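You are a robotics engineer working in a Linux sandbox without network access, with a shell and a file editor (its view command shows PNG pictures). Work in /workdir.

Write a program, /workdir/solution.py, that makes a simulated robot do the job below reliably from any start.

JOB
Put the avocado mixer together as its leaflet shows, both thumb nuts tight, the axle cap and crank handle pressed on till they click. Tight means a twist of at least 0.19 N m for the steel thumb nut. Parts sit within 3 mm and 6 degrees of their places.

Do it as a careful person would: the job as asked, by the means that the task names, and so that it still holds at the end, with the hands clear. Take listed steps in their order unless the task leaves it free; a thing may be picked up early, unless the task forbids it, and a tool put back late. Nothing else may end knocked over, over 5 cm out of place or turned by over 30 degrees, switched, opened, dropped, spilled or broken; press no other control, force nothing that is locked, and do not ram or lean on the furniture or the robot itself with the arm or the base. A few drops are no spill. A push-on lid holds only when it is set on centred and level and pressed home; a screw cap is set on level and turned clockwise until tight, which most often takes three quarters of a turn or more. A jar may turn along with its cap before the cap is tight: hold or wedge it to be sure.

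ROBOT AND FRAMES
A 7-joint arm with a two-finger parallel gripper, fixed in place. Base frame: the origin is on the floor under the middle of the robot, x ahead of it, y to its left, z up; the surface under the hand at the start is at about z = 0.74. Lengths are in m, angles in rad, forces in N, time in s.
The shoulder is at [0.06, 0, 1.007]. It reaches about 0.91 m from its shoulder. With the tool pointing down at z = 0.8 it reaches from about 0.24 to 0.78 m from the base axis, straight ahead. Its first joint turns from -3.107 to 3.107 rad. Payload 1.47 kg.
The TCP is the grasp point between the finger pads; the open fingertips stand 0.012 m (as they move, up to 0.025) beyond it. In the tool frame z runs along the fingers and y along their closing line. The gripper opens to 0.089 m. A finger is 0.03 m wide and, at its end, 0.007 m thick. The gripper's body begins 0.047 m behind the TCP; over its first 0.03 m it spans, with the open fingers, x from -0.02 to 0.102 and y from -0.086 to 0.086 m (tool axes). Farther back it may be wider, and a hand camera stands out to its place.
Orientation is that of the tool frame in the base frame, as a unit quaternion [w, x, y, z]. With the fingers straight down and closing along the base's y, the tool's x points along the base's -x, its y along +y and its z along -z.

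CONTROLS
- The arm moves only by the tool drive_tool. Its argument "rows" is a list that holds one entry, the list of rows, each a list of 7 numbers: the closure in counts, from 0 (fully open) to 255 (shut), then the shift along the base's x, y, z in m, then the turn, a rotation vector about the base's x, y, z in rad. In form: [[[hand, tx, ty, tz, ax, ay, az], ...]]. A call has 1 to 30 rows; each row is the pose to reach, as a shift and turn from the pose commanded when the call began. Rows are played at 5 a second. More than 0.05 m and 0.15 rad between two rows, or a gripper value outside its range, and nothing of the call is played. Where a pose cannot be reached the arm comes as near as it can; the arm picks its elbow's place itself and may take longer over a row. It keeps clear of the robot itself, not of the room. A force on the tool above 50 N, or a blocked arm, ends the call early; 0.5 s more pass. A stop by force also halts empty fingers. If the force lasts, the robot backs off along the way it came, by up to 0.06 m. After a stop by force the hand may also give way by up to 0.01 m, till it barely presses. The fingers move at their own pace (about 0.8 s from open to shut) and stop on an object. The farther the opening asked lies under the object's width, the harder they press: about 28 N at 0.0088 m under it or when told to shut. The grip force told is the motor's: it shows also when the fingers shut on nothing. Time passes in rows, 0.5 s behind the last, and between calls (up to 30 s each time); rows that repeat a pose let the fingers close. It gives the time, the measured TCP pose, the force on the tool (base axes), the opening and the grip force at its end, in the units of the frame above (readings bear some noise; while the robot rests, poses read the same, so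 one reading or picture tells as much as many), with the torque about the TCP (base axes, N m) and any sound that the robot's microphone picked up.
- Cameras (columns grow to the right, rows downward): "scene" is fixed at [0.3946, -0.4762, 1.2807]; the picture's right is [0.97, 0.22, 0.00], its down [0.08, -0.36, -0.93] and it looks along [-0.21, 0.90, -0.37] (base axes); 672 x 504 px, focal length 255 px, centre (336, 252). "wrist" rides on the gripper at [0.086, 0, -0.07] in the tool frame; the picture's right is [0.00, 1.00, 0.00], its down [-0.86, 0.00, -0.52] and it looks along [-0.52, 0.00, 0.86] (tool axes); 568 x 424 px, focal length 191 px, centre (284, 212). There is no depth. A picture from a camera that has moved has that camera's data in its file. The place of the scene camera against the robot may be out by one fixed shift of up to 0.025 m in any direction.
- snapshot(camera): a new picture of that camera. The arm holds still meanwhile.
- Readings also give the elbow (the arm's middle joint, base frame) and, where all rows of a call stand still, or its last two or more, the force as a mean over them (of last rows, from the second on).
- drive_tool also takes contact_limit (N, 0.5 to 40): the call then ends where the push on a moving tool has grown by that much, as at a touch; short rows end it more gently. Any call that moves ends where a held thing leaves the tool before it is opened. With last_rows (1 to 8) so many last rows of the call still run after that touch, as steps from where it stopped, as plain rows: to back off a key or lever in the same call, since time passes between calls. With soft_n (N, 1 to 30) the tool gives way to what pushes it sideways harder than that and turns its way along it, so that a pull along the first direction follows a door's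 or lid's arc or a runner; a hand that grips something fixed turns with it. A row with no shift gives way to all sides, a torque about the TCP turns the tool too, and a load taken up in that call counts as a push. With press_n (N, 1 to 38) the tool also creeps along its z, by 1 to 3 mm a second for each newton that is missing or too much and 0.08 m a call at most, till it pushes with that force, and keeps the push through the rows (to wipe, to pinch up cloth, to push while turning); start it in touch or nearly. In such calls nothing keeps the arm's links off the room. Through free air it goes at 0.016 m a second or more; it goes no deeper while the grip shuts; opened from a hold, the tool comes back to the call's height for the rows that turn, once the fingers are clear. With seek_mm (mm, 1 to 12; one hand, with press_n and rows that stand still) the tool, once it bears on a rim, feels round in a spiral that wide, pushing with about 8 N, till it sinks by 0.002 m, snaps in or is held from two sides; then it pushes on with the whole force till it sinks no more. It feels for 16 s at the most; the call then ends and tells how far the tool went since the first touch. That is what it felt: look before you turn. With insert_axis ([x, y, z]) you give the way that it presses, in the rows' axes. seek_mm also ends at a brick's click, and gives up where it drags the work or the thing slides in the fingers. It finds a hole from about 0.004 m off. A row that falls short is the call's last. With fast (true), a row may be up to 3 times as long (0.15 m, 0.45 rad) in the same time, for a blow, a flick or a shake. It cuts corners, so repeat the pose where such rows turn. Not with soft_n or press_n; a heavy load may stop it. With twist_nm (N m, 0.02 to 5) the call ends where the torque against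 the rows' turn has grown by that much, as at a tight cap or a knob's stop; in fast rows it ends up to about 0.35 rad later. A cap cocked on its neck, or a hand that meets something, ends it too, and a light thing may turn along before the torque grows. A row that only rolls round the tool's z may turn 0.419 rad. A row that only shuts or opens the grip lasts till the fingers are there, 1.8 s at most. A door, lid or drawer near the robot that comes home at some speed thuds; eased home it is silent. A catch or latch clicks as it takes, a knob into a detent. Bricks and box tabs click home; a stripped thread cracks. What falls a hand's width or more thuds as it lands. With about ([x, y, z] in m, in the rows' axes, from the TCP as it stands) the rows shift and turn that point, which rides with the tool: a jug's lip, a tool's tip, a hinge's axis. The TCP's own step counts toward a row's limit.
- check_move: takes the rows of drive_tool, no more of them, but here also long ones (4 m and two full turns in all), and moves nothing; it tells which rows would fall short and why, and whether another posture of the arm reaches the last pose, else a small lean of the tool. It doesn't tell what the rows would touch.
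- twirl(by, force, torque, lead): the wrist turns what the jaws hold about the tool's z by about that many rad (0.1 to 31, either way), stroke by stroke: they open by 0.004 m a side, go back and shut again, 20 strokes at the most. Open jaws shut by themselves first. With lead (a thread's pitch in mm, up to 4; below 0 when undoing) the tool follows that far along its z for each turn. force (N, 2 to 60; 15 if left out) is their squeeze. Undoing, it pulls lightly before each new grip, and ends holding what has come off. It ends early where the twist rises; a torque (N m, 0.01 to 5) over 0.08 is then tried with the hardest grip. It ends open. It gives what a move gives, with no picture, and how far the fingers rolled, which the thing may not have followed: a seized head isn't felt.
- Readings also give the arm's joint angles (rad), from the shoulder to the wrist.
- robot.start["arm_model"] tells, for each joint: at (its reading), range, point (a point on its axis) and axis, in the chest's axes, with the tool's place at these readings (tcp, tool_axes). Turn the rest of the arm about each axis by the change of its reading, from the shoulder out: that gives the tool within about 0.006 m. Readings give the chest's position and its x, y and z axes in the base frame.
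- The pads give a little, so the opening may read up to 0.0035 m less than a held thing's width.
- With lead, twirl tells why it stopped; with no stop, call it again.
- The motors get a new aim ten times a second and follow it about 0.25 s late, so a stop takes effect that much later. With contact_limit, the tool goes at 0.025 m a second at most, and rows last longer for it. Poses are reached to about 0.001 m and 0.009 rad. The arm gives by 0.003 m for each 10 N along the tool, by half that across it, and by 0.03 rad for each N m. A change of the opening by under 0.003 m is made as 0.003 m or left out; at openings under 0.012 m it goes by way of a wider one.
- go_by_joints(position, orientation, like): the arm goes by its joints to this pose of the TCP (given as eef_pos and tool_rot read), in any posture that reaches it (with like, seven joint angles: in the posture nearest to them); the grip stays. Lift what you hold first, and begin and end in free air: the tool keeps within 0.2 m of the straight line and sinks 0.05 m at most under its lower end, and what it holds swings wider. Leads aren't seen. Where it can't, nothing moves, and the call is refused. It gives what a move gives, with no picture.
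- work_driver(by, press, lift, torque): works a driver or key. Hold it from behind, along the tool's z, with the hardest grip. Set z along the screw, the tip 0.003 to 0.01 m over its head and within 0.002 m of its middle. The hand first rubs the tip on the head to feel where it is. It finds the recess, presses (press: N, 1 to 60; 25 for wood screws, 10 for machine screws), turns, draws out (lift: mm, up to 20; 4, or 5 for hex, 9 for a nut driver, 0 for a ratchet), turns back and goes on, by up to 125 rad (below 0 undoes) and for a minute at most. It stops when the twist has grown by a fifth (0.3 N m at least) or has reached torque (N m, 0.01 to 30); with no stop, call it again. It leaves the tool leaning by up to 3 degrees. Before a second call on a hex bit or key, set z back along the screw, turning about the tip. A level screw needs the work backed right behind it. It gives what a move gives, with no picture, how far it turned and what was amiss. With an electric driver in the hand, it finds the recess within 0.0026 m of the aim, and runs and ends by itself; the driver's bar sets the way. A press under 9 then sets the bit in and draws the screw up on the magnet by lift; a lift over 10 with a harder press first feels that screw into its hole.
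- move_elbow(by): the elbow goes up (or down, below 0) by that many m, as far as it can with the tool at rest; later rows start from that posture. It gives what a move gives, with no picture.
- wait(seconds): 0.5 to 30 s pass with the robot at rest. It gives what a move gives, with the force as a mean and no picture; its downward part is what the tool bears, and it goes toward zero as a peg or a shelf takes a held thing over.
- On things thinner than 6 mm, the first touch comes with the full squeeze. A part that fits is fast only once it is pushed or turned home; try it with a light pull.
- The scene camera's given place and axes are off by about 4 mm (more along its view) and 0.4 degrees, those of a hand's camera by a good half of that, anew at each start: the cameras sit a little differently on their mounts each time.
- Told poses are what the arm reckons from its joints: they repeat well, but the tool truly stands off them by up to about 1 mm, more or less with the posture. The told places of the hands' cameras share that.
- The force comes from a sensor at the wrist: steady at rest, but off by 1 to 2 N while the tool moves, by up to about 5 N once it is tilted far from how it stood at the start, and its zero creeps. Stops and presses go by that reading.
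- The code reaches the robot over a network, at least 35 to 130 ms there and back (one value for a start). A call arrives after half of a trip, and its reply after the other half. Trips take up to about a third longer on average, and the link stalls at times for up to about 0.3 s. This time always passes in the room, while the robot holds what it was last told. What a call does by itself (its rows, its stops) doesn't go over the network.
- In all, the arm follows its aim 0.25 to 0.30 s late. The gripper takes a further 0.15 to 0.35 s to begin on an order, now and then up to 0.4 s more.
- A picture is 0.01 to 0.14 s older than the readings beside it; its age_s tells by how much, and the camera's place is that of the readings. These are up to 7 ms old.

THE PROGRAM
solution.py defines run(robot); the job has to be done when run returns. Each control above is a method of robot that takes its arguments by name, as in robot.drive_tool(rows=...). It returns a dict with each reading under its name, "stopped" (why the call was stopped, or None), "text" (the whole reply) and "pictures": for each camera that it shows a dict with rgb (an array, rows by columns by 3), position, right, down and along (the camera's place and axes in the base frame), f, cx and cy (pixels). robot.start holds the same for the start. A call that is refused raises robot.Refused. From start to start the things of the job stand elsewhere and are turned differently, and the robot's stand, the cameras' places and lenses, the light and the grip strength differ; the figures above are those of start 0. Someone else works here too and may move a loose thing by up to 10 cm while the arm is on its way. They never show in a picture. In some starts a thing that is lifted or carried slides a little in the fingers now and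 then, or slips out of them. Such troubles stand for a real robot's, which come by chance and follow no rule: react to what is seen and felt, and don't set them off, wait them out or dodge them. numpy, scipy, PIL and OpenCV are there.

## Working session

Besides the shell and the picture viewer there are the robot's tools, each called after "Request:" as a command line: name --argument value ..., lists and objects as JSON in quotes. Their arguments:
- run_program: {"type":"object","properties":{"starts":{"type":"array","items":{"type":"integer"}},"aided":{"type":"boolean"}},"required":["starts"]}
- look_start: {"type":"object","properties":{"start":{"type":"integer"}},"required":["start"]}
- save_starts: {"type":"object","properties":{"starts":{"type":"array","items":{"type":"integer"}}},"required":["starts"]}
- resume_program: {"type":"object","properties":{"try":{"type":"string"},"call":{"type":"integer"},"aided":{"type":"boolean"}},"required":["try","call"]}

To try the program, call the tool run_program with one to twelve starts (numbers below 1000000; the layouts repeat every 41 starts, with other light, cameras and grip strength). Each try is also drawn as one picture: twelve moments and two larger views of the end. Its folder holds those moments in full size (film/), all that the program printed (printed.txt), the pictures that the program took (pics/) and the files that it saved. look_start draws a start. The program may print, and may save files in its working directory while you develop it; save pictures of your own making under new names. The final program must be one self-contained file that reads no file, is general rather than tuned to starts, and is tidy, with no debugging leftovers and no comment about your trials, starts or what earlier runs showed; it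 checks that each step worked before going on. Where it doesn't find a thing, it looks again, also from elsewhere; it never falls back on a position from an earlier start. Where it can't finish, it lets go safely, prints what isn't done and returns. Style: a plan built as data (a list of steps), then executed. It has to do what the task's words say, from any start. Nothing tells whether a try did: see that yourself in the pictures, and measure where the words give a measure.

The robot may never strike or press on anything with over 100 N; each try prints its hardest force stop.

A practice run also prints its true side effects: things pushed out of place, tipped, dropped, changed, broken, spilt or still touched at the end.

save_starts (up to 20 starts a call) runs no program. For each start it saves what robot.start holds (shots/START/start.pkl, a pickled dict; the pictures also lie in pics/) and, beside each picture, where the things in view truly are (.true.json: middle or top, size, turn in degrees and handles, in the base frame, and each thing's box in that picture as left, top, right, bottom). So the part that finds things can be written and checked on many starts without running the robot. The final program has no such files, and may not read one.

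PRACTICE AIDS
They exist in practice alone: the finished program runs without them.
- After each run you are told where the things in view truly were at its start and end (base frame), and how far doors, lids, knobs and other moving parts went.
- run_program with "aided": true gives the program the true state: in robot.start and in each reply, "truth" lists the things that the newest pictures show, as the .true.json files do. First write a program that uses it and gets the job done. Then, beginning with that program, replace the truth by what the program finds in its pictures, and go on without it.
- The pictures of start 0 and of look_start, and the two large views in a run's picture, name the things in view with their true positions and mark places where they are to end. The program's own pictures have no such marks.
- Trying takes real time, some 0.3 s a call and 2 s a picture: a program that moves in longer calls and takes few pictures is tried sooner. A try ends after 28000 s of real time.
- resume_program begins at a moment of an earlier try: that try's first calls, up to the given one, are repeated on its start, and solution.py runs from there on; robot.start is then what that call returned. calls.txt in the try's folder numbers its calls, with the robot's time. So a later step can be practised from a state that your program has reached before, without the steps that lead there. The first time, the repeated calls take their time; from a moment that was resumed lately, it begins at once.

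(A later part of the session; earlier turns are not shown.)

```bash
cd /workdir/dev; cat src/80_skills.py
```

```text
# ---------------------------------------------------------------- doing the steps

SEATED = 1.5 * MM
THREAD = 1.1 * MM
SNUG, TIGHT = 0.11, 0.23
TWISTS = [(angle * DEG, np.zeros(3)) for angle in (7, -7, 14, -14, 21, -21, 28, -28, 0)]
HOPS = [(0, shift) for shift in (*circle(1.4, 0, count=6), *circle(2.8, 0, count=10), np.zeros(3))]


@dataclass
class Step:
    """A part goes straight down to a place (mm) on another. It first meets that part entry mm above the place.
    yaw: its turn (deg) on the stand; keyed: it has to match the hexagon that it goes on.
    finish: the Fitter's method that brings it home, from up to short mm above its place.
    nearer: the stand is first drawn nearer, into the room that the earlier parts have left.
    wiggle: it would topple beside its hole, so it is felt to be in that before it is let go."""
    part: str
    onto: str
    place: tuple
    entry: float
    yaw: float = 0
    keyed: bool = False
    finish: str = None
    short: float = 0
    nearer: bool = False
    wiggle: bool = False


class Fitter:
    """Carries out the steps."""

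    def __init__(self, robot):
        self.arm, self.bench = Arm(robot), Bench()
        self.pilot, self.planner = Pilot(self.arm, self.bench), Planner(self.bench)
        self.eye = Eye(self.pilot)
        self.spin = 0

    def prepare(self):
        """Finds everything and brings the stand within reach, with its crank end to the robot."""
        arm, eye, stand = self.arm, self.eye, self.bench.stand
        if abs(arm.reply["joint angles"][2]) > 1.5:
            arm.reset_posture()
        arm.move(arm.aim.at(max(arm.aim.p[2], SURVEY_HEIGHT)))
        arm.unwind(1.0)
        eye.find_stand()
        eye.take_stock()
        eye.calibrate()
        eye.inspect(reach=8 * MM)
        self.draw_near()
        if abs(wrap(stand.pose.yaw - azimuth(stand.pose.p) + 150 * DEG)) > 90 * DEG:
            stand.pose = stand.pose.turned(UP * HALF)

    def draw_near(self):
        for _ in range(9):
            pulls = plan_pulls(self.bench) if overreach(self.bench.stand.pose) > 15 * MM else []
            log("pulls", "%.0f" % (overreach(self.bench.stand.pose) / MM), [(side, round(angle / DEG)) for side, angle in pulls])  #D
            if not (pulls and self.drag(pulls)):
                return

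    def drag(self, pulls):
        """Makes the first few pulls at the stand. Returns whether a post could be held for them."""
        arm, stand, (side, first) = self.arm, self.bench.stand, pulls[0]
        kindred = itertools.takewhile(lambda pull: pull[0] == side and abs(wrap(pull[1] - first)) < 70 * DEG, pulls[:4])
        shifts = [PULL * heading(angle) for _, angle in kindred]
        tool = pulling_pose(self.bench, side, sum(shifts))
        if not tool:
            return False
        arm.order_opening(30 * MM)
        self.pilot.go_over(tool)
        if self.pilot.descend(tool, 5):
            arm.set_opening(0)
            zero, start = arm.rest(), arm.here.p
            path = [tool.shifted(shift) for shift in np.cumsum(shifts, 0)]
            arm.touch(path[-1], 20, path[:-1])
            log("   dragged", arm.force.round(1), arm.reply["ft_torque"], arm.stop[:40], "w %.1f" % (arm.opening / MM))  #D
            arm.push(0, zero)
            log("   DRAG", side, stand.pose.p[:2].round(4), "%.1f" % (stand.pose.yaw / DEG), (arm.here.p - start)[:2].round(4), "tool %.0f" % (lean_of(tool)[1] / DEG))  #D
            for _ in range(4):
                self.bench.move_stand(trailed(stand.pose, side, flat(arm.here.p - start) / 4))
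            arm.set_opening(30 * MM)
        arm.lift(0.065)
        self.eye.inspect(reach=20 * MM)
        log("   DRAGGED", stand.pose.p[:2].round(4), "%.1f" % (stand.pose.yaw / DEG))  #D
        return True

    def close_on(self, part, grasp):
        """Shuts the fingers on a part; on a fallen shaft, with their tips skimming the table.
        Returns the part's pose in the tool frame."""
        arm, pilot, tool = self.arm, self.pilot, part.pose @ grasp.tool
        tips = tool(finger_skin(grasp.width))[:, 2].min() - TABLE
        goal = tool.shifted(UP * (0.6 * MM - tips)) if part.home and tips < 4 * MM else tool
        arm.order_opening(grasp.opened)
        pilot.go_over(tool)
        if not self.eye.still_there(part):
            raise Trouble("it has been moved")
        if not pilot.descend(goal, 5) and np.linalg.norm(arm.here.p - goal.p) > 2.5 * MM:
            part.note_miss(tool)
            raise Trouble("the fingers met something on their way down")
        miss = (tool.p - arm.here.p) @ tool.R * (1, 0, 1)
        arm.set_opening(0)
        log("   picked w %.1f" % (arm.opening / MM), (miss / MM).round(1), arm.force.round(1))  #D
        if not max(grasp.width - 4 * MM, 2 * MM) < arm.opening < grasp.width + 3 * MM:
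            arm.set_opening(grasp.opened)
            part.note_miss(tool)
            raise Trouble("the fingers did not close on it as they should")
        return grasp.tool.inverse().shifted(miss)

    def pick(self, part, grasp):
        self.pilot.carry(part, grasp, self.close_on(part, grasp))
        part.failed.append(part.pose @ grasp.tool)
        part.pose, part.absent, part.handled, self.arm.clicked = None, [], True, False
        if not self.arm.lift(0.028):
            raise Trouble("it does not come up")
        part.failed.pop()

    def tell_ends(self, part):
        """The ends of a fallen shaft look alike, so one is pinched to feel whether it is the thin one.
        Returns whether there was room for that."""
        poses = [part.pose, part.pose.turned(unit(UP - part.pose.axis[2] * part.pose.axis) * HALF, part.middle)]
        for part.pose, other in (poses, poses[::-1]):
            grasp = self.planner.to_pinch(part, part.thin_end)
            if grasp:
                self.close_on(part, grasp)
                part.pose = part.pose if self.arm.opening < grasp.width + 0.4 * MM else other
                self.arm.set_opening(grasp.opened)
                self.arm.lift(0.03)
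                return True
        part.pose = poses[0]
        return False

    def let_go(self, opening):
        """Opens the fingers, and notes the part where it was."""
        part = self.pilot.part
        part.pose = self.arm.here @ self.pilot.hold
        part.last_seen = part.middle
        self.pilot.carry(None)
        self.arm.set_opening(opening)

    def put_down(self, tool):
        """Sets the part in the fingers on the table, with the tool in that pose or higher."""
        grasp = self.pilot.grasp
        self.pilot.go_over(tool)
        self.pilot.descend(tool.shifted(-UP * 0.7 * MM), 4)
        self.let_go(grasp.opened)
        self.arm.lift(0.03)

    def turn_over(self, part):
        """Topples a bar that lies face down, or else moves it to where there is room for that."""
        topple = self.planner.to_topple(part)[1]
        plan = topple or self.planner.to_toppling_site(part)
        if not plan:
            self.eye.survey(4 * DEG)
            raise Trouble("there is no room to turn it over")
        self.pick(part, plan[0])
        self.put_down(plan[1])
        part.pose = None if topple else part.pose

    def barred_parts(self):
        """The parts that the growing mixer will bar: small ones far behind it, and bars close beside it."""
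        bench = self.bench
        return [part for part in bench.known() if part.spare and not part.home and (
            np.linalg.norm(part.middle - bench.stand.pose.p) < 0.105 if is_bar(part)
            else radius(part.middle) > 0.66 and bench.behind_stand(part.middle))]

    def bring_forward(self, part):
        self.eye.locate(part)
        plan = self.planner.to_table(part, part.rests, HIT)
        if plan:
            self.pick(part, plan[0])
            self.put_down(plan[1])

    def fetch(self, part, step):
        """Picks a part up for its step, first setting it upright or nearer if need be.
        Returns the turn that it will have on its seat."""
        for moves in range(5):
            self.eye.locate(part)
            if part.face_down:
                self.turn_over(part)
                continue
            sure = not part.thin_end or part.pose.tilt < 45 * DEG or self.tell_ends(part) or moves > 2
            seat, rests = self.seat_for(step)[0], part.rests if sure else part.rests[:1]
            plan = sure and self.planner.to_seat(part, seat, step.entry * MM, MILD)
            if sure and not plan and (part.home or moves > (0 if part.pose.tilt < 25 * DEG else 2)):
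                plan = self.planner.to_seat(part, seat, step.entry * MM, STEEP)
            held = part.home and not part.handled
            detour = None if plan or held else self.planner.to_table(part, rests, np.inf if moves else HIT, seat)
            plan = plan or detour or self.planner.to_seat(part, seat, step.entry * MM, STEEP)
            if not plan:
                part.note_miss(part.pose)
                self.eye.survey(4 * DEG)
                self.draw_near()
                break
            grasp, tool = plan
            self.pick(part, grasp)
            if not detour:
                return wrap((tool @ grasp.tool.inverse()).yaw - seat.yaw)
            self.put_down(tool)
        raise Trouble("there is no way to take it to its place")

    def seat_for(self, step, spin=0.0):
        """A part's pose on its seat, and how far to the side of that its way down begins."""
        stand, onto, place = self.bench.stand, self.bench.parts[step.onto], np.array(step.place) * MM
        point = at_height(onto.pose(place), stand.pose((onto.seat or Pose())(place))[2])
        yaw = stand.pose.yaw + step.yaw * DEG
        yaw += wrap(onto.pose.yaw - yaw, HEX) if step.keyed else 0
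        return upright(point, yaw + spin), flat(onto.pose.axis) * step.entry * MM

    def bring(self, step, again):
        """Takes the part in the fingers over its seat and lowers it.
        Returns how high it is left, or None if it met nothing."""
        pilot, eye = self.pilot, self.eye
        for look in range(2):
            seat, lead = self.seat_for(step, self.spin)
            pilot.go_over((seat @ pilot.hold.inverse()).shifted(lead + UP * (step.entry + 6) * MM))
            if eye.stand_stayed(eye.check_hold()) or look:
                break
            eye.inspect()
        remedies = [TWISTS] * step.keyed + [HOPS] + [None] * (again or not pilot.part.home)
        return self.lower(step, seat @ pilot.hold.inverse(), lead, remedies)

    def lower(self, step, goal, lead, remedies):
        arm, entry, enough = self.arm, step.entry * MM, SEATED + step.short * MM

        def gap():
            return arm.here.p[2] - goal.p[2]

        def misses(pose, via=()):
            return arm.touch(pose.at(goal.p[2] - 9 * MM), 6, via) and (arm.force - zero)[2] < 2.5

        self.pilot.descend(goal.shifted(lead + UP * (entry + 5 * MM)), 6)
        zero = arm.rest()
        missed = misses(goal, [goal.shifted(lead + UP * max(entry - 3 * MM, 0))])
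        for _ in range(12):
            log("   gap %.1f" % (gap() / MM), ((arm.here.p - goal.p)[:2] / MM).round(1), (arm.force - zero).round(1), "clicked" * arm.clicked)  #D
            if missed or gap() < enough:
                break
            before = gap()
            for _ in range(2):
                arm.push(5 if step.wiggle else 10, zero)
            if before - gap() < 0.8 * MM:
                if not remedies:
                    break
                self.probe(remedies.pop(0), zero, min(2.5 * MM, gap() - enough + 0.5 * MM))
            missed = gap() > enough and misses(arm.aim)
        if np.linalg.norm(arm.force - zero) > 3:
            arm.push(1, zero)
        return None if missed or gap() < -12 * MM else gap()

    def probe(self, offsets, zero, drop):
        """Sets the part down anew at these (turn, shift) offsets till it drops by that much.
        Without any, the arm feels round by itself, which can lever a shaft out of the fingers."""
        arm = self.arm
        if not offsets:
            return self.seek(zero)
        level = arm.here.p[2]
        arm.push(0, zero)
        start, axis = arm.aim.at(level), (arm.here @ self.pilot.hold).p
        for angle, shift in offsets:
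            tried = start.turned(UP * angle, axis).shifted(shift)
            if not angle or reachable(tried):
                arm.play(through([arm.aim, arm.aim.at(level + 2 * MM), tried.shifted(UP * 2 * MM)]))
                arm.touch(tried.shifted(-UP * 8 * MM), 4 if self.pilot.part.home else 6, stride=2.5 * MM)
                log("   twist", round(angle / DEG), (shift[:2] / MM).round(1), "%.1f" % ((arm.here.p[2] - start.p[2]) / MM))  #D
                if arm.here.p[2] < level - drop:
                    return

    def seek(self, zero):
        self.arm.push(3, zero)
        self.arm.play([self.arm.aim] * 5, press_n=10, seek_mm=4, insert_axis=[0, 0, -1])
        log("   seek", self.arm.stop[:70])  #D
        self.arm.push(3, zero)

    def in_hole(self):
        """Whether the shaft in the fingers meets a wall on both sides."""
        middle, side, forces = self.arm.aim, self.arm.aim.R[:, 1], []
        for way in (-1, 1):
            self.arm.play([middle.shifted(way * 1.9 * MM * side)] * 4)
            forces.append(self.arm.force @ side)
        self.arm.play([middle])
        log("   wiggle", np.round(forces, 1))  #D
        return forces[0] - forces[1] > 2

    def press(self, part, opening, till_click=False):
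        """Presses a part down with the fingertips till it is home or clicks. Returns whether it did."""
        arm, home = self.arm, self.bench.stand.pose(part.seat(part.shape.peak))
        arm.lift(0.02)
        tool = self.planner.to_press(at_height(home, part.top[2]), opening)
        if not tool:
            raise Trouble("there is no room to press it home")
        arm.set_opening(opening)
        self.pilot.go_over(tool)
        self.pilot.descend(tool.shifted(UP * 5 * MM), 6)
        zero, force, done = arm.rest(), 14, False
        arm.touch(tool.shifted(-UP * 15 * MM), 5)
        for _ in range(30):
            before = arm.here.p[2]
            arm.push(force, zero)
            gap = arm.here.p[2] - tool.p[2] + part.top[2] - home[2]
            log("   press", force, "gap %.1f" % (gap / MM), (arm.force - zero).round(1), "clicked" * arm.clicked)  #D
            stalled = before - arm.here.p[2] < 0.4 * MM and (arm.force - zero)[2] > force - 4
            done = arm.clicked if till_click else stalled and gap < 0.3 * MM
            if done or (stalled and force > 40):
                break
            force += 7 * stalled
        arm.push(0, zero)
        part.pose = self.bench.stand.pose @ part.seat
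        return done

    def press_in(self, part):
        self.press(part, 13.5 * MM)

    def click_on(self, part):
        part.fast = self.arm.clicked or self.press(part, 0, till_click=True)
        if not part.fast:
            raise Trouble("it did not click")

    def screw_on(self, nut):
        """Turns a nut down in strokes, each as long as there is room for, and tightens it."""
        arm, stroke = self.arm, self.planner.to_screw(nut)
        if not stroke:
            raise Trouble("there is no room to turn it")
        (start, angle), axis = stroke, self.bench.stand.pose(nut.seat.p)
        opened, swing = (nut.grips[0].width + 7) * MM, 0.35 if start.axis[2] < -0.999 else 0.14
        log("   stroke %.0f from %.0f lean %.0f" % (angle / DEG, wrist_turn(start) / DEG, 180 - start.tilt / DEG))  #D

        def strokes(first, last, step, sink=0.0):
            angles = np.linspace(first, last, int(np.ceil(abs(last - first) / step)) + 1)[1:]
            return [start.turned(-UP * a, axis).shifted(-UP * sink * (0.6 + a / FULL)) for a in angles]

        def grip():
            arm.set_opening(0)
            if arm.opening < 22 * MM:
                raise Trouble("it is not on its post")

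        def go_back(gone):
            arm.set_opening(opened)
            arm.follow(line(arm.aim, start.turned(-UP * gone, axis)) + strokes(gone, 0, swing))

        def run_down():
            """A quick stroke. Returns whether the torque stopped it."""
            grip()
            arm.play(strokes(0, angle, swing, THREAD), twist_nm=SNUG)
            gone, stopped = wrap(lean_of(start)[1] - lean_of(arm.aim)[1] - angle / 2) + angle / 2, "torque" in arm.stop
            log("   turn %.0f" % (gone / DEG), stopped, arm.torque[2], arm.force.round(1))  #D
            go_back(gone)
            return stopped

        def tighten():
            """A slow stroke, in which the fingers slip in the end. Returns the torque that the nut bore before that."""
            by, zero, torques = min(angle, 56 * DEG), arm.torque[2], []
            grip()
            for pose in strokes(0, by, 7 * DEG, THREAD):
                arm.play([pose])
                torques.append(arm.torque[2] - zero)
            log("   tighten", zero, np.round(torques, 2))  #D
            go_back(by)
            return max(torques[:-2])

        arm.lift(0.015)
        self.pilot.go_over(start)
        if not self.pilot.descend(start, 5):
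            raise Trouble("the fingers met something beside it")
        zero = arm.rest()
        grip()
        centring = flat(arm.rest() - zero) / SIDE_STIFFNESS
        start, axis = start.shifted(centring), axis + centring
        for _ in range(int(9 * FULL / angle)):
            if run_down() and any(tighten() > TIGHT for _ in range(2)):
                nut.pose, nut.fast = self.bench.stand.pose @ nut.seat, True
                return
        raise Trouble("it does not get tight")

    def place(self, part, step):
        """Takes a part to its seat and lets it go there; one that sticks is lifted off and tried again."""
        if self.pilot.part is not part:
            self.spin = self.fetch(part, step)
        for again, last in ((False, False), (True, False), (True, True)):
            gap = self.bring(step, again)
            down = gap is not None and gap < max(SEATED + step.short * MM, last * (step.entry - 3) * MM)
            if down and (not step.wiggle or self.in_hole()):
                self.let_go(self.pilot.grasp.eased)
                part.seat = self.bench.stand.pose.inverse() @ upright(self.seat_for(step)[0].p, part.pose.yaw)
                return
            self.arm.lift((step.entry + 8) * MM - (gap or 0))
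            self.eye.inspect(self.bench.stand.pose.inverse()(self.seat_for(step)[0].p)[0], 5 * MM)
        raise Trouble("it does not go on")

    def sits(self, part, seat, short=0.0):
        """Whether a part is on a seat, given in the stand's frame, by feel or else by sight. Notes the outcome."""
        stand = self.bench.stand
        views = self.eye.inspect(0.7 * seat.p[0])
        guide = part.seat and part.name in GUIDES and part.pose
        pose = upright(stand.pose(seat.p), (guide or stand.pose @ seat).yaw)
        part.seat = seat if part.fast or self.eye.seated(part, pose, views, short) else None
        if part.seat:
            part.pose = guide or pose
        return bool(part.seat)

    def fit(self, step):
        """Does one step and checks it. A part that was let go or lost over the stand may already be in place."""
        part, stand = self.bench.parts[step.part], self.bench.stand
        if not (part.fast or self.pilot.part) and part.last_seen is not None and self.bench.over_stand(part.last_seen):
            seat = part.seat or stand.pose.inverse() @ self.seat_for(step)[0]
            if self.sits(part, seat, step.short * MM) and not step.finish:
                return
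        if step.nearer and not (part.seat or self.pilot.part):
            self.draw_near()
        if not part.seat:
            self.place(part, step)
        if step.finish and not part.fast:
            getattr(self, step.finish)(part)
        self.arm.lift(0.025)
        if not self.sits(part, part.seat):
            raise Trouble("it does not sit in its place")

    def recover(self):
        """Frees the hand: a part that is still held is set down on a bare spot, or else where it came from."""
        arm, pilot, part = self.arm, self.pilot, self.pilot.part
        if part and not arm.held_width:
            part.last_seen = (arm.here @ pilot.hold)(part.shape.middle)
            if np.linalg.norm(flat(part.last_seen - pilot.source(part.shape.middle))) < 0.02:
                part.pose = pilot.source
            pilot.carry(None)
        elif part:
            arm.lift(0.02)
            self.put_down(self.planner.out_of_hand(part, pilot.grasp, arm.here.p) or pilot.source @ pilot.grasp.tool)
        arm.lift(0.02)

    def withdraw(self):
        """Takes the empty hand up and back from the mixer."""
        self.recover()
        outward = azimuth(self.arm.aim.p)
        rest = pointing_down(at_height(SHOULDER + 0.38 * heading(outward), SURVEY_HEIGHT), outward)
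        self.pilot.go_over(within_reach(rest), down=True)
```

```bash
cd /workdir/dev; cat src/90_plan.py; cat build.py; cat devrun.py
```

```text
# ---------------------------------------------------------------- the leaflet

PLAN = [
    Step("bowl", "stand", (0, 0, 10), 4),
    Step("paddle", "stand", (0, 0, 14), 22),
    Step("splash guard", "paddle", (0, 0, 66), 74),
    Step("gear deck", "stand", (0, 0, 112), 70),
    Step("bushing", "paddle", (0, 0, 100), 40, finish="press_in", short=7.5, nearer=True),
    Step("short axle", "gear deck", (32, 0, 2), 10, wiggle=True),
    Step("crank axle", "gear deck", (64, 0, 1.5), 10, wiggle=True),
    Step("small gear", "paddle", (0, 0, 118), 22, keyed=True),
    Step("double gear", "short axle", (0, 0, 10), 43),
    Step("drive gear", "crank axle", (0, 0, 10.5), 81, keyed=True),
    Step("first sleeve", "stand", (-POST, 0, 124), 58),
    Step("second sleeve", "stand", (POST, 0, 124), 58),
    Step("top plate", "stand", (0, 0, 162), 43),
    Step("first nut", "stand", (-POST, 0, 168), 14, finish="screw_on", short=7),
    Step("second nut", "stand", (POST, 0, 168), 14, finish="screw_on", short=7),
    Step("crank arm", "crank axle", (0, 0, 54.5), 37, yaw=180, keyed=True),
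    Step("handle", "crank arm", (52, 0, 25.5), 16.5, finish="click_on", short=6),
    Step("cap", "crank axle", (0, 0, 80.5), 10.5, finish="click_on", short=4),
]
TRIES = 12


def attempt(fitter, subject, action, *arguments):
    """Tries an action a few times, freeing the hand after each trouble. Returns the last trouble, or None."""
    troubles = (Trouble, ValueError, fitter.arm.robot.Refused)
    for _ in range(TRIES):
        try:
            return action(*arguments)
        except troubles as error:
            trouble = error
            print(f"Trouble with the {subject}: {trouble}.")  #F
            log("  TROUBLE", error)  #D
        for _ in range(2):
            try:
                fitter.recover()
                break
            except troubles:
                log("  TROUBLE in recover")  #D
                continue
    return trouble


def run(robot):
    fitter = Fitter(robot)
    left = list(PLAN)
    trouble = None if dev_resume(fitter, left) else attempt(fitter, "stand", fitter.prepare)  #D
    trouble = attempt(fitter, "stand", fitter.prepare)  #F
    for part in [] if trouble else fitter.barred_parts():
        attempt(fitter, part.name, fitter.bring_forward, part)
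    while left and not trouble:
        dev_step(fitter, left)  #D
        trouble = attempt(fitter, left[0].part, fitter.fit, left[0])
        if not trouble:
            left.pop(0)
    attempt(fitter, "hand", fitter.withdraw)
    dev_end(fitter)  #D
    if left:
        print(f"Stopped at the {left[0].part}: {trouble}. Not fitted: {', '.join(step.part for step in left)}.")
    else:
        print("The mixer is put together.")
import glob,sys,os,re
os.chdir('/workdir/dev')
src=''.join(open(f).read() for f in sorted(glob.glob('src/*.py')))
if '--final' in sys.argv:
    out=''.join(re.sub(r'  #F$','',l.rstrip('\n'))+'\n' for l in src.splitlines(True) if not l.rstrip().endswith('#D'))
else:
    out=''.join(l for l in src.splitlines(True) if not l.rstrip().endswith('#F'))+'\n\n'+open('devrun.py').read()+'\n'+'\n'.join(a if '=' in a else open(a).read() for a in sys.argv[1:])+'\n'
compile(out,'solution.py','exec')
open('../solution.py','w').write(out)
import pickle,os,time,sys
import re
SEEN={'text','time_s','eef_pos','tool_rot','wrist_force','ft_torque','gripper_width','gripper_force','joint angles','elbow',"joints allow a turn about the tool's z of",'chest position','chest axes','truth','pictures','taken','mean force'}
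SHOTS=open('shots.pkl','wb')
STOP=None
LOST=None
LOG=open('log.txt','w',buffering=1)
DEV={'calls':0,'truth':[],'t':0,'robot':None}
TN={'stand':'mixer stand','bowl':'mixer bowl','paddle':'mashing paddle','bushing':'brass bushing','first sleeve':'spacer sleeve','second sleeve':'spacer sleeve','first nut':'steel thumb nut','second nut':'steel thumb nut','cap':'axle cap','handle':'crank handle'}
def log(*a):
    print(*a,file=LOG)
    if 'TROUBLE' in str(a[0]): print('[%s c%d]'%(DEV.get('part'),DEV['calls']),*[str(x)[:90] for x in a])
def _wrap(robot):
    for name in ('drive_tool','snapshot','wait','move_elbow','go_by_joints'):
        def f(*a,_f=getattr(robot,name),_n=name,**k):
            DEV['calls']+=1; r=_f(*a,**k); DEV['t']=r.get('time_s',DEV['t'])
            if _n=='snapshot': DEV['truth']=r.get('truth',[]); DEV['pics']=DEV.get('pics',0)+1
            if _n=='snapshot': pickle.dump((DEV['pics'],DEV['calls'],DEV['truth']),SHOTS); SHOTS.flush()
            for key in r:
                if key not in SEEN and not key.startswith('stopped'): log('     >>',DEV['calls'],key,str(r[key])[:100])
            if r.get('stopped') and not any(w in r['stopped'] for w in('as much as was asked','torque grew')): log('     >>',DEV['calls'],r['stopped'][:160])
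            return r
        setattr(robot,name,f)
def dev_err(part,pose):
    tr=[t for t in DEV['truth'] if t['name']==TN.get(part.name,part.name)]
    if not tr or pose is None: return ''
    c=pose(part.shape.corners); c=(c.min(0)+c.max(0))/2
    t=min(tr,key=lambda t:np.linalg.norm(c-t['centre']))
    return 'ERR %s tilt %.0f/%s'%(((c-t['centre'])/MM).round(1),pose.tilt/DEG,t.get('tilt'))+(' dyaw %.1f'%(wrap(pose.yaw-t['yaw']*DEG,part.period)/DEG) if part.period else '')
def _after(cls,name,fn):
    old=getattr(cls,name)
    def f(self,*a,**k):
        r=old(self,*a,**k); fn(self,r,*a); return r
    setattr(cls,name,f)
_after(Eye,'locate',lambda s,r,p:log('   located c%d p%d'%(DEV['calls'],DEV['pics']),p.middle.round(3),'r %.2f fit %.2f'%(radius(p.middle),p.fit),dev_err(p,p.pose)))
_after(Eye,'check_hold',lambda s,r:log('   in hand c%d p%d'%(DEV['calls'],DEV['pics']),dev_err(s.pilot.part,s.arm.here@s.pilot.hold)))
_after(Eye,'seated',lambda s,r,p,seat,v,*_:log('   seat c%d p%d'%(DEV['calls'],DEV['pics']),dev_err(p,seat),'stand',dev_err(s.bench.stand,s.bench.stand.pose)))
_after(Eye,'calibrate',lambda s,r:log('calibration',(s.correction.p/MM).round(2),(turn_vector(s.correction.R)/MM).round(1),'missing',[p.name for p in s.bench.parts.values() if not p.pose]))
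def _raw(p): return p and (p.p,p.R)
def _pose(r): return r and Pose(*r)
def dev_step(F,left):
    DEV['part']=left[0].part; B=F.bench; k=len(PLAN)-len(left)
    log('== %d %s call %d t=%.0f cpu=%.0f'%(k,left[0].part,DEV['calls'],DEV['t'],time.process_time()))
    if 'maps' not in DEV: DEV['maps']=1; np.savez_compressed('maps.npz',top=B.top,bare=B.bare,searched=B.searched,ground=B.ground)
    pickle.dump(dict(k=k,calls=DEV['calls'],pics=DEV.get('pics',0),t=DEV['t'],corr=_raw(F.eye.correction),direction=F.eye.direction,closure=F.arm.closure,aim=_raw(F.arm.aim),
        parts={n:(_raw(p.pose),_raw(p.seat),p.handled,p.fit,p.last_seen) for n,p in B.parts.items()}),open(f'state{k}.pkl','wb'))
    if STOP is not None and k>=STOP: raise SystemExit
def dev_resume(F,left):
    robot=F.arm.robot; _wrap(robot)
    if robot.start['time_s']<1: return False
    import glob
    S=[(pickle.load(open(f,'rb')),f) for f in sorted(glob.glob('/workdir/runs/*/state*.pkl'),key=os.path.getmtime) if int(f.split('/')[3][:3])>17]
    S=[(s,f) for s,f in S if f.endswith(LOST[0])] if LOST else [(s,f) for s,f in S if abs(s['t']-robot.start['time_s'])<.35 and np.linalg.norm(s['aim'][0]-F.arm.here.p)<.004]
    s,f=S[-1]; B=F.bench; M=np.load(os.path.dirname(f)+'/maps.npz')
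    B.top,B.bare,B.searched,B.ground=(M[k] for k in('top','bare','searched','ground'))
    for n,(po,se,h,fit,ls) in s['parts'].items():
        p=B.parts[n]; p.pose,p.seat,p.handled,p.fit,p.last_seen=_pose(po),_pose(se),h,fit,ls
    F.eye.correction,F.eye.direction,F.arm.closure,F.arm.aim=_pose(s['corr']),s['direction'],s['closure'],_pose(s['aim'])
    if LOST:
        p=B.parts[PLAN[s['k']].part]; p.pose,p.handled,p.last_seen=None,True,np.array(LOST[1]); F.arm.aim=F.arm.here; F.arm.order_opening(F.arm.opening)
    DEV.update(calls=s['calls'],pics=s['pics'],t=s['t']); del left[:s['k']]; log('resumed',f); return True
def dev_end(F):
    import resource
    print('t=%.0f calls=%d cpu=%.0f mem=%dM'%(DEV['t'],DEV['calls'],time.process_time(),resource.getrusage(0).ru_maxrss/1024))
```

```bash
cd /workdir/dev; cat src/35_finder.py src/50_bench.py
```

```text
# ---------------------------------------------------------------- finding parts

class Chart:
    """A square grid of cells over the table; the first index runs along x."""

    def __init__(self, centre, reach, step):
        self.step, self.side = step, 2 * int(reach / step) + 1
        self.corner = flat(centre) - step * (self.side // 2) * (EX + EY)

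    def cells(self, points):
        return np.round((points[..., :2] - self.corner[:2]) / self.step).clip(0, self.side - 1).astype(np.int32)

    def places(self):
        ticks = np.arange(self.side, dtype=np.float32) * self.step
        return self.corner.astype(np.float32) + np.stack(np.meshgrid(ticks, ticks, 0, indexing="ij"), -1)[:, :, 0]

    def around(self, centre, reach):
        mask = np.zeros((self.side, self.side), np.uint8)
        return cv2.circle(mask, self.cells(centre)[::-1].tolist(), round(reach / self.step), 1, -1) > 0

    def read(self, layer, points):
        cells = self.cells(points)
        return layer[cells[..., 0], cells[..., 1]]

    def project(self, view, image, z):
        """An image of a view as it falls on the level z."""
        lens = np.array([[view.f, 0, view.centre[0]], [0, view.f, view.centre[1]], [0, 0, 1]])
        plane = np.array([EY * self.step, EX * self.step, at_height(self.corner, z) - view.pose.p]).T
        return cv2.warpPerspective(image, lens @ view.pose.R.T @ plane, (self.side, self.side),
                                   flags=cv2.INTER_LINEAR | cv2.WARP_INVERSE_MAP)

    def nearness(self, view):
        """A weight for each cell that grows with the size at which the view shows it."""
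        rays = self.places() + (UP * TABLE - view.pose.p).astype(np.float32)
        return (rays @ view.pose.axis.astype(np.float32) > 0) / np.square(rays).sum(-1)

    def shares(self, views, colour, levels):
        """For each level, how much the views that see a cell show that colour there."""
        sums = np.zeros((len(levels), self.side, self.side, 2), np.float32)
        for view in views:
            weight = self.nearness(view)[..., None]
            image = np.dstack([view.colours[colour] * view.clear, 255 * view.clear])
            for layer, z in zip(sums, levels):
                layer += weight * self.project(view, image, z)
        return sums[..., 0] / (sums[..., 1] + 1e-3)


WORLD = Chart(SHOULDER, 0.98, 2 * MM)


def probes(shape, rotation, step):
    """For a shape that lies so turned on the level zero: its pose, points inside it and points just beside it."""
    corners = shape.corners @ rotation.T
    low, high = corners.min(0), corners.max(0)
    ticks = [np.arange(low[i] - 3 * step, high[i] + 3 * step, step / 2) for i in (0, 1)]
    levels = low[2] + np.arange(1, np.clip(round((high[2] - low[2]) / step), 1, 14) + 1) * step - step / 2
    lattice = np.stack(np.meshgrid(*ticks, levels, indexing="ij"), -1)
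    distance = shape.distance(lattice.reshape(-1, 3) @ rotation).reshape(lattice.shape[:-1])
    beside = (distance > 0.8 * step) & (distance < 2.2 * step) & (distance.min(2, keepdims=True) > 0.8 * step)
    inside = lattice[distance < max(-0.3 * step, distance.min() / 2)]
    anchor = at_height(inside[np.argmin(np.linalg.norm(inside - np.median(inside, 0), axis=1))], low[2])
    chance = np.random.default_rng(0)
    return Pose(-anchor, rotation), *(chance.permutation(points)[:60] - anchor for points in (inside, lattice[beside]))


def guesses(part, views, centre, reach, levels):
    """Rough poses of a part within reach of a point, the likeliest first, by where the views show its colour.
    levels holds, for each height at which it may rest, the cells of the world where it may."""
    step = float(np.clip(part.shape.size / 14, 2 * MM if reach < 0.05 else 3 * MM, 6 * MM))
    layouts = [probes(part.shape, lying(*rest), step) for rest in part.rests]
    everything = np.vstack([points for _, *both in layouts for points in both])
    chart = Chart(centre, reach + np.hypot(*everything[:, :2].T).max() + 3 * step, step)
    depth = int((everything[:, 2].max() + max(levels) - min(levels)) / step) + 2
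    volume = chart.shares(views, part.colour, min(levels) + step * (np.arange(depth) + 0.5))
    places = chart.places()
    searched = {level: chart.around(centre, reach) & WORLD.read(cells, places) for level, cells in levels.items()}
    found = []
    for (rest, inside, beside), level in itertools.product(layouts, levels):
        lift = round((level - min(levels)) / step)
        axial = inside[np.argmin(np.hypot(*inside[:, :2].T))]
        cells = np.flatnonzero(searched[level] & (volume[lift + int(axial[2] / step)] > 0.25))
        spots = places.reshape(-1, 3)[cells]
        span = FULL if 0.1 < rest.tilt < 3 else part.period if part.period > HEX else 1e-3
        for yaw in np.arange(0, span if len(cells) else 0, min(20 * DEG, 2 * step / part.shape.size)):
            scores = 0
            for sign, points in ((1, inside), (-1, beside)):
                i, j, k = np.round(points @ turn(UP * yaw).T / step - (0, 0, 0.5)).astype(int).T
                scores += sign * volume.ravel()[cells[:, None] + ((k + lift) * chart.side + i) * chart.side + j].mean(1)
            for _ in range(5):
                best = np.argmax(scores)
                found.append((float(scores[best]), upright(at_height(spots[best], level), yaw) @ rest))
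                scores[np.linalg.norm(spots - spots[best], axis=1) < 0.02] = -1
    return sorted((entry for entry in found if entry[0] > 0.1), key=lambda entry: -entry[0])


def alike(part, a, b, distance, angle):
    """Whether two poses of a part are about the same, its symmetry aside."""
    between = a.inverse() @ b
    return (np.linalg.norm(a(part.shape.middle) - b(part.shape.middle)) < distance and between.tilt < angle
            and (part.period <= HEX or abs(wrap(between.yaw, part.period)) < angle))


def distinct(part, ranked, spots):
    """The best guesses at so many spots, with two at the most for each way of lying there."""
    groups, apart = [], 0.9 * part.shape.size + 5 * MM
    for score, pose in ranked:
        group = next((group for group in groups if alike(part, pose, group[0], apart, FULL)), None)
        if group is None and len(groups) < spots and score > min(0.5, 5 / spots) * ranked[0][0]:
            groups.append([pose])
        elif group and score > 0.3 * ranked[0][0]:
            kin = [other for other in group if np.allclose(other.R[2], pose.R[2])]
            if len(kin) < 2 and not any(alike(part, pose, other, 0.4 * part.shape.size, 50 * DEG) for other in kin):
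                group.append(pose)
    return [pose for group in groups for pose in group]


def best_views(views, point, count):
    seeing = [view for view in views if view.open_to(point[None])[0]]
    return sorted(seeing, key=lambda view: np.linalg.norm(view.pose.p - point))[:count]


def colour_shares(part, pose, views, inward=None, outward=5 * MM):
    """The shares of the part's colour and of the table's that the views show within its outline, or in a band that far
    inward of it, and those in a band outward of it."""
    sums = np.full((2, 3), 1e-9)
    for view in views:
        inside, scale = view.outline([(part.shape, pose)]), view.f / np.linalg.norm(pose.p - view.pose.p)
        core = cv2.erode(inside, disc(max(1, round(inward * scale)))) if inward else 0
        around = cv2.dilate(inside, disc(max(1, round(outward * scale))))
        for row, mask in zip(sums, (inside - core, around - inside)):
            shown = (mask & view.clear) > 0
            row += view.colours[part.colour][shown].sum(), view.colours["table"][shown].sum(), 255 * shown.sum()
    return sums[:, :2] / sums[:, 2:]


def filling(part, pose, views):
    """How much more of the part's colour, and less of the table's, the views show within its outline than round it.
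    A fallen steel part has to stand out on all sides, as the edge of any pale thing would pass for it.
    A shaft mirrors the table, so bare table all round it may count instead."""
    inside, around = colour_shares(part, pose, views)
    own, table = inside - around
    doubt = around[0] if part.handled and part.colour == "steel" and not is_bar(part) else 0
    alone = 2 * around[1] ** 2 if part.handled and part.home else 0
    return float(np.sqrt(max(own, 0)) * max(np.sqrt(0.35 + 0.65 * max(-table, 0)) * (1 - doubt), alone))


def likeness(part, pose, views, others):
    """How well a pose fits the views in edges and colour; parts are more often found the way they come."""
    usual = abs(pose.tilt - np.hypot(*part.rests[0]) * DEG) < 10 * DEG
    return agreement(part.shape, pose, views, others) * filling(part, pose, views) * (1 if usual else 0.93)


def close_likeness(part, pose, views, others):
    """A sharper likeness for near views, in which a round part's colour ends at its outline.
    Parts hardly come upside down."""
    own = np.subtract(*colour_shares(part, pose, views, 3 * MM, 3 * MM))[0] if part.period <= HEX else 1
    unlikely = pose.tilt > 110 * DEG and not part.handled
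    return likeness(part, pose, views, others) * max(own, 0.05) * (0.45 if unlikely else 1)


def standing_fit(part, place, views):
    """The likeness of a part that stands in a holder at about that place."""
    chosen = best_views(views, place.p, 4)
    return likeness(part, slide(part.shape, [place], chosen, grid(3 * MM, 1 * MM)), chosen, ()) if chosen else 0


def is_bar(part):
    return part.period == FULL and part.shape.size > 0.1


def settle(part, pose, views, others):
    """Pulls a rough pose of a resting part onto the edges."""
    lean = 8 if 0.1 < pose.tilt < 3 else 2 if part.period == FULL else 0.01
    spin = 12 if part.period > HEX or lean == 8 else 0.01
    reach = min(0.4 * part.shape.size, 0.4 * part.shape.height + 3 * MM, 32 * MM)
    if is_bar(part):
        lengthwise = np.vstack([grid(6 * MM, 3 * MM) + x * MM * pose.R[:, 0] for x in range(-100, 101, 10)])
        pose = slide(part.shape, [pose], views, lengthwise, others)
    pose = slide(part.shape, [pose], views, grid(reach, min(reach / 4, 3 * MM)), others)
    return refine(part.shape, pose, views, (4, 4, min(lean, 1), lean, lean, spin), others, reaches=(4, 3, 2, 1.5))


def lying(roll, pitch):
    return turn(EY * pitch * DEG) @ turn(EX * roll * DEG)


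def best_phase(part, pose, views, others):
    """Turns a hexagonal part to where its corners show, and slides or turns a bar to where its holes do."""
    if part.period == HEX:
        turns = [pose.turned(pose.axis * angle * DEG) for angle in range(-30, 30, 5)]
        return slide(part.shape, turns, views, grid(0.6 * MM, 0.3 * MM), others)
    if is_bar(part):
        shifts = np.arange(-40, 40, 0.7)[:, None] * MM * pose.R[:, 0]
        return slide(part.shape, [pose, pose.turned(pose.axis * HALF)], views, shifts, others)
    return pose


def measure(part, pose, views, others, levels):
    """The exact pose of a resting part; one that seems to stand or lie flat is taken to do so."""
    shape, spin = part.shape, 5 if part.period else 0.01
    pose = refine(shape, pose, views, (2, 2, 2, 5, 5, spin), others, axes=pose.R)
    pose = best_phase(part, pose, views, others)
    pose = refine(shape, pose, views, (1, 1, 1, 3, 3, spin), others, axes=pose.R, reaches=(2, 1.5, 1.5))
    sideways = [np.hypot(*rest) for rest in part.rests if abs(np.hypot(*rest) - 90) < 3 and part.period < FULL]
    off = min((tilt * DEG - pose.tilt for tilt in (0, 180, *sideways)), key=abs)
    if abs(off) > (20 if part.home else 8) * DEG:
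        return pose
    level = pose.turned(off * heading(bearing(pose.axis) + 90 * DEG), pose(shape.middle))
    lowest = level(shape.corners)[:, 2].min()
    level = level.shifted(UP * (min(levels, key=lambda z: abs(z - lowest)) - lowest))
    spin = spin if abs(level.axis[2]) > 0.5 else 5
    level = refine(shape, level, views, (2, 2, 0.001, 0.001, 0.001, spin), others, reaches=(2, 1.5, 1.5))
    fits = agreement(shape, level, views, others) > 0.9 * agreement(shape, pose, views, others)
    sunk = part.home and pose(shape.corners)[:, 2].min() < TABLE - 1.5 * MM
    return level if fits or sunk else pose


def matches(part, views, centre, reach, levels, others, spots):
    """Poses of a part that fit the views, as (likeness, pose), the best first."""
    found = []
    for pose in distinct(part, guesses(part, views, centre, reach, levels), spots):
        chosen = best_views(views, pose(part.shape.middle), 3)
        if chosen:
            pose = settle(part, pose, chosen, nearby(others, pose.p))
            found.append((likeness(part, pose, chosen, nearby(others, pose.p)), pose))
    return sorted(found, key=lambda entry: -entry[0])


def nearby(things, point):
    return [(shape, pose) for shape, pose in things if np.linalg.norm(pose(shape.middle) - point) < shape.size + 0.06]


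# ---------------------------------------------------------------- what is known of the table

LOW = TABLE + 0.06


class Bench:
    """The parts with their poses, and the lie of the land round them."""

    def __init__(self):
        self.parts = make_parts()
        self.stand = self.parts["stand"]
        self.top = self.bare = self.searched = np.ones((WORLD.side, WORLD.side), bool)
        self.ground = np.full(self.top.shape, TABLE, np.float32)

    def known(self, *skipped):
        return [part for part in self.parts.values() if part.pose and part not in skipped]

    def fitted(self):
        return [part for part in self.known() if part.seat]

    def bulks(self, *skipped):
        return [(part.bulk, part.pose) for part in self.known(*skipped)]

    def screens(self, part):
        """The things that may hide some of a part."""
        return [(other.shape, other.pose) for other in self.known(part) if other.name != "bowl"]

    def past_mixer(self, views):
        """The views without what the mixer hides of the table."""
        fitted = [(part.bulk, part.pose) for part in self.fitted() if part.name != "bowl"]
        return [view.past(fitted) for view in views]

    def relief(self, *skipped):
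        return Relief(self.bulks(*skipped), self.ground)

    def note_table(self, views):
        """Limits the search for parts to the table top, a little overhang and what can be reached."""
        self.top = table_top(views)
        self.bare = sky(views, [], [0])[0] & self.top
        self.searched = (distance_to(self.top) < 0.03) & (distance_to(self.bare) < 0.075) & WORLD.around(SHOULDER, 0.89)

    def note_ground(self, views):
        """Maps what is no part. Where the table shows neither bare nor under a part, there is at least a low rack."""
        standing = [(shape, pose) for shape, pose in self.bulks() if pose(shape.corners)[:, 2].min() < TABLE + 5 * MM]
        self.bare |= cv2.dilate(covered(standing), disc(4)).astype(bool) & self.top
        self.bare = cv2.morphologyEx(np.uint8(self.bare), cv2.MORPH_CLOSE, disc(2)) > 0
        self.ground = carve(views, self.bulks(), self.top)
        self.ground[self.top & ~self.bare & (self.ground < TABLE + RACK * MM)] = TABLE + RACK * MM

    def room(self, *skipped):
        """How far each cell lies from anything but bare table."""
        return distance_to(~self.bare | (covered(self.bulks(*skipped)) > 0))

    def clashes(self, part, pose):
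        """Whether a part so posed would lie within another thing."""
        points = pose((part.shape.corners[::5] + part.shape.middle) / 2)
        inside = [shape.distance(other.inverse()(points)) < 1 * MM for shape, other in nearby(self.bulks(part), pose.p)]
        return bool(inside) and np.any(inside, 0).mean() > 0.3

    def levels(self, part, centre, reach):
        """The heights at which a part may rest near a point, each with the cells where it may."""
        tops = self.relief(part).exact
        slack = disc(4)
        levels = {TABLE: self.searched & (cv2.erode(tops, slack) == TABLE)}
        for level in part.ledges:
            support = np.abs(np.where(self.bare | (tops > TABLE), tops, TABLE + RACK * MM) - level) < 2 * MM
            levels[level] = self.searched & (cv2.dilate(np.uint8(support), slack) > 0)
        wanted = WORLD.around(centre, reach)
        if part.handled:
            wanted &= cv2.dilate(self.ground, slack) < LOW
        for spot in part.absent:
            wanted &= ~WORLD.around(spot, max(20 * MM, 0.7 * part.shape.size))
        return {level: cells & wanted for level, cells in levels.items() if level == TABLE or cells[wanted].any()}

    def candidates(self, part, views, centre, reach, spots=7):
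        """(likeness, pose) for a part within reach of a point and clear of the other things, the best first."""
        found = []
        for low, levels in itertools.groupby(self.levels(part, centre, reach).items(), lambda entry: entry[0] < LOW):
            usable = self.past_mixer(views) if low else views
            found += matches(part, usable, centre, reach, dict(levels), self.screens(part), spots)
        return (entry for entry in sorted(found, key=lambda entry: -entry[0]) if not self.clashes(part, entry[1]))

    def search(self, part, views, centre, reach, spots=(7, 30)):
        """The best (likeness, pose) at so many of the spots that show its colour, or at more if that is a poor one."""
        for count in spots:
            best = next(self.candidates(part, views, centre, reach, count), (0, None))
            if best[0] > 0.25:
                break
        return best

    def over_stand(self, point):
        return self.stand.shape.distance(at_height(self.stand.pose.inverse()(point), 5 * MM)[None])[0] < 0

    def away_from_mixer(self, point):
        """The bearing that leads away from the mixer, for a low point close beside it; otherwise None."""
        x, y, _ = self.stand.pose.inverse()(point)
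        away = np.array([x - np.clip(x, -0.07, 0.07), y, 0])
        if self.parts["gear deck"].seat and point[2] < TABLE + 0.11 and np.linalg.norm(away) < 0.1:
            return bearing(self.stand.pose.R @ away)
        return None

    def behind_stand(self, points):
        """Whether the mixer will stand between the robot and these points."""
        rays, stand = (points - SHOULDER)[..., :2], self.stand.pose.p
        lengths = np.linalg.norm(rays, axis=-1)
        return (lengths > radius(stand)) & (rays @ heading(azimuth(stand))[:2] > lengths * np.cos(24 * DEG))

    def move_stand(self, pose):
        """Notes a new pose of the stand, with all that is fitted to it."""
        pose = upright(at_height(pose.p, TABLE), pose.yaw)
        shift, self.stand.pose = pose @ self.stand.pose.inverse(), pose
        for part in self.fitted():
            part.pose = shift @ part.pose

    def claim(self, part):
        """Notes a part as found. If that is where its twin was thought to be, it is the twin that is missing."""
        for twin in self.known(part):
            if twin.shape is part.shape and not twin.seat and np.linalg.norm(twin.middle - part.middle) < 12 * MM:
                twin.pose, twin.last_seen, twin.handled = None, part.last_seen, part.handled
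        part.last_seen = part.middle

    def guests(self, holder):
        return [part for part in self.parts.values() if part.home and part.home[0] == holder.name and not part.handled]

    def find_holder(self, holder, views, centre, reach):
        """Finds a holder at the place and in the turn at which its parts show in it too, and notes them there."""
        guests, options = self.guests(holder), []
        for guest in guests:
            guest.pose = None
        for (score, found), spin in itertools.product(self.candidates(holder, views, centre, reach), (0, HALF)):
            pose = found.turned(UP * spin)
            places = [(guest, upright(pose(np.array(guest.home[1]) * MM), pose.yaw)) for guest in guests]
            gaps = [np.linalg.norm(flat(place.p - spot)) for guest, place in places for spot in guest.absent]
            if score > 0.05 and all(gap > 0.02 for gap in gaps):
                filled = np.mean([standing_fit(guest, place, views) for guest, place in places])
                options.append((score * filled, pose, places))
        log("   holder", holder.name, *(("%.3f" % o[0], o[1].p[:2].round(3).tolist()) for o in sorted(options, key=lambda o: -o[0])[:3]))  #D
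        if options:
            _, holder.pose, places = max(options, key=lambda option: option[0])
            for guest, place in places:
                guest.pose = place

    def find_missing(self, views, centre, reach):
        for part in self.parts.values():
            if part.pose is None and self.guests(part):
                self.find_holder(part, views, centre, reach)
            elif part.pose is None and (part.handled or not part.home):
                score, pose = self.search(part, views, centre, reach)
                part.pose = pose if score > 0.08 else None
```

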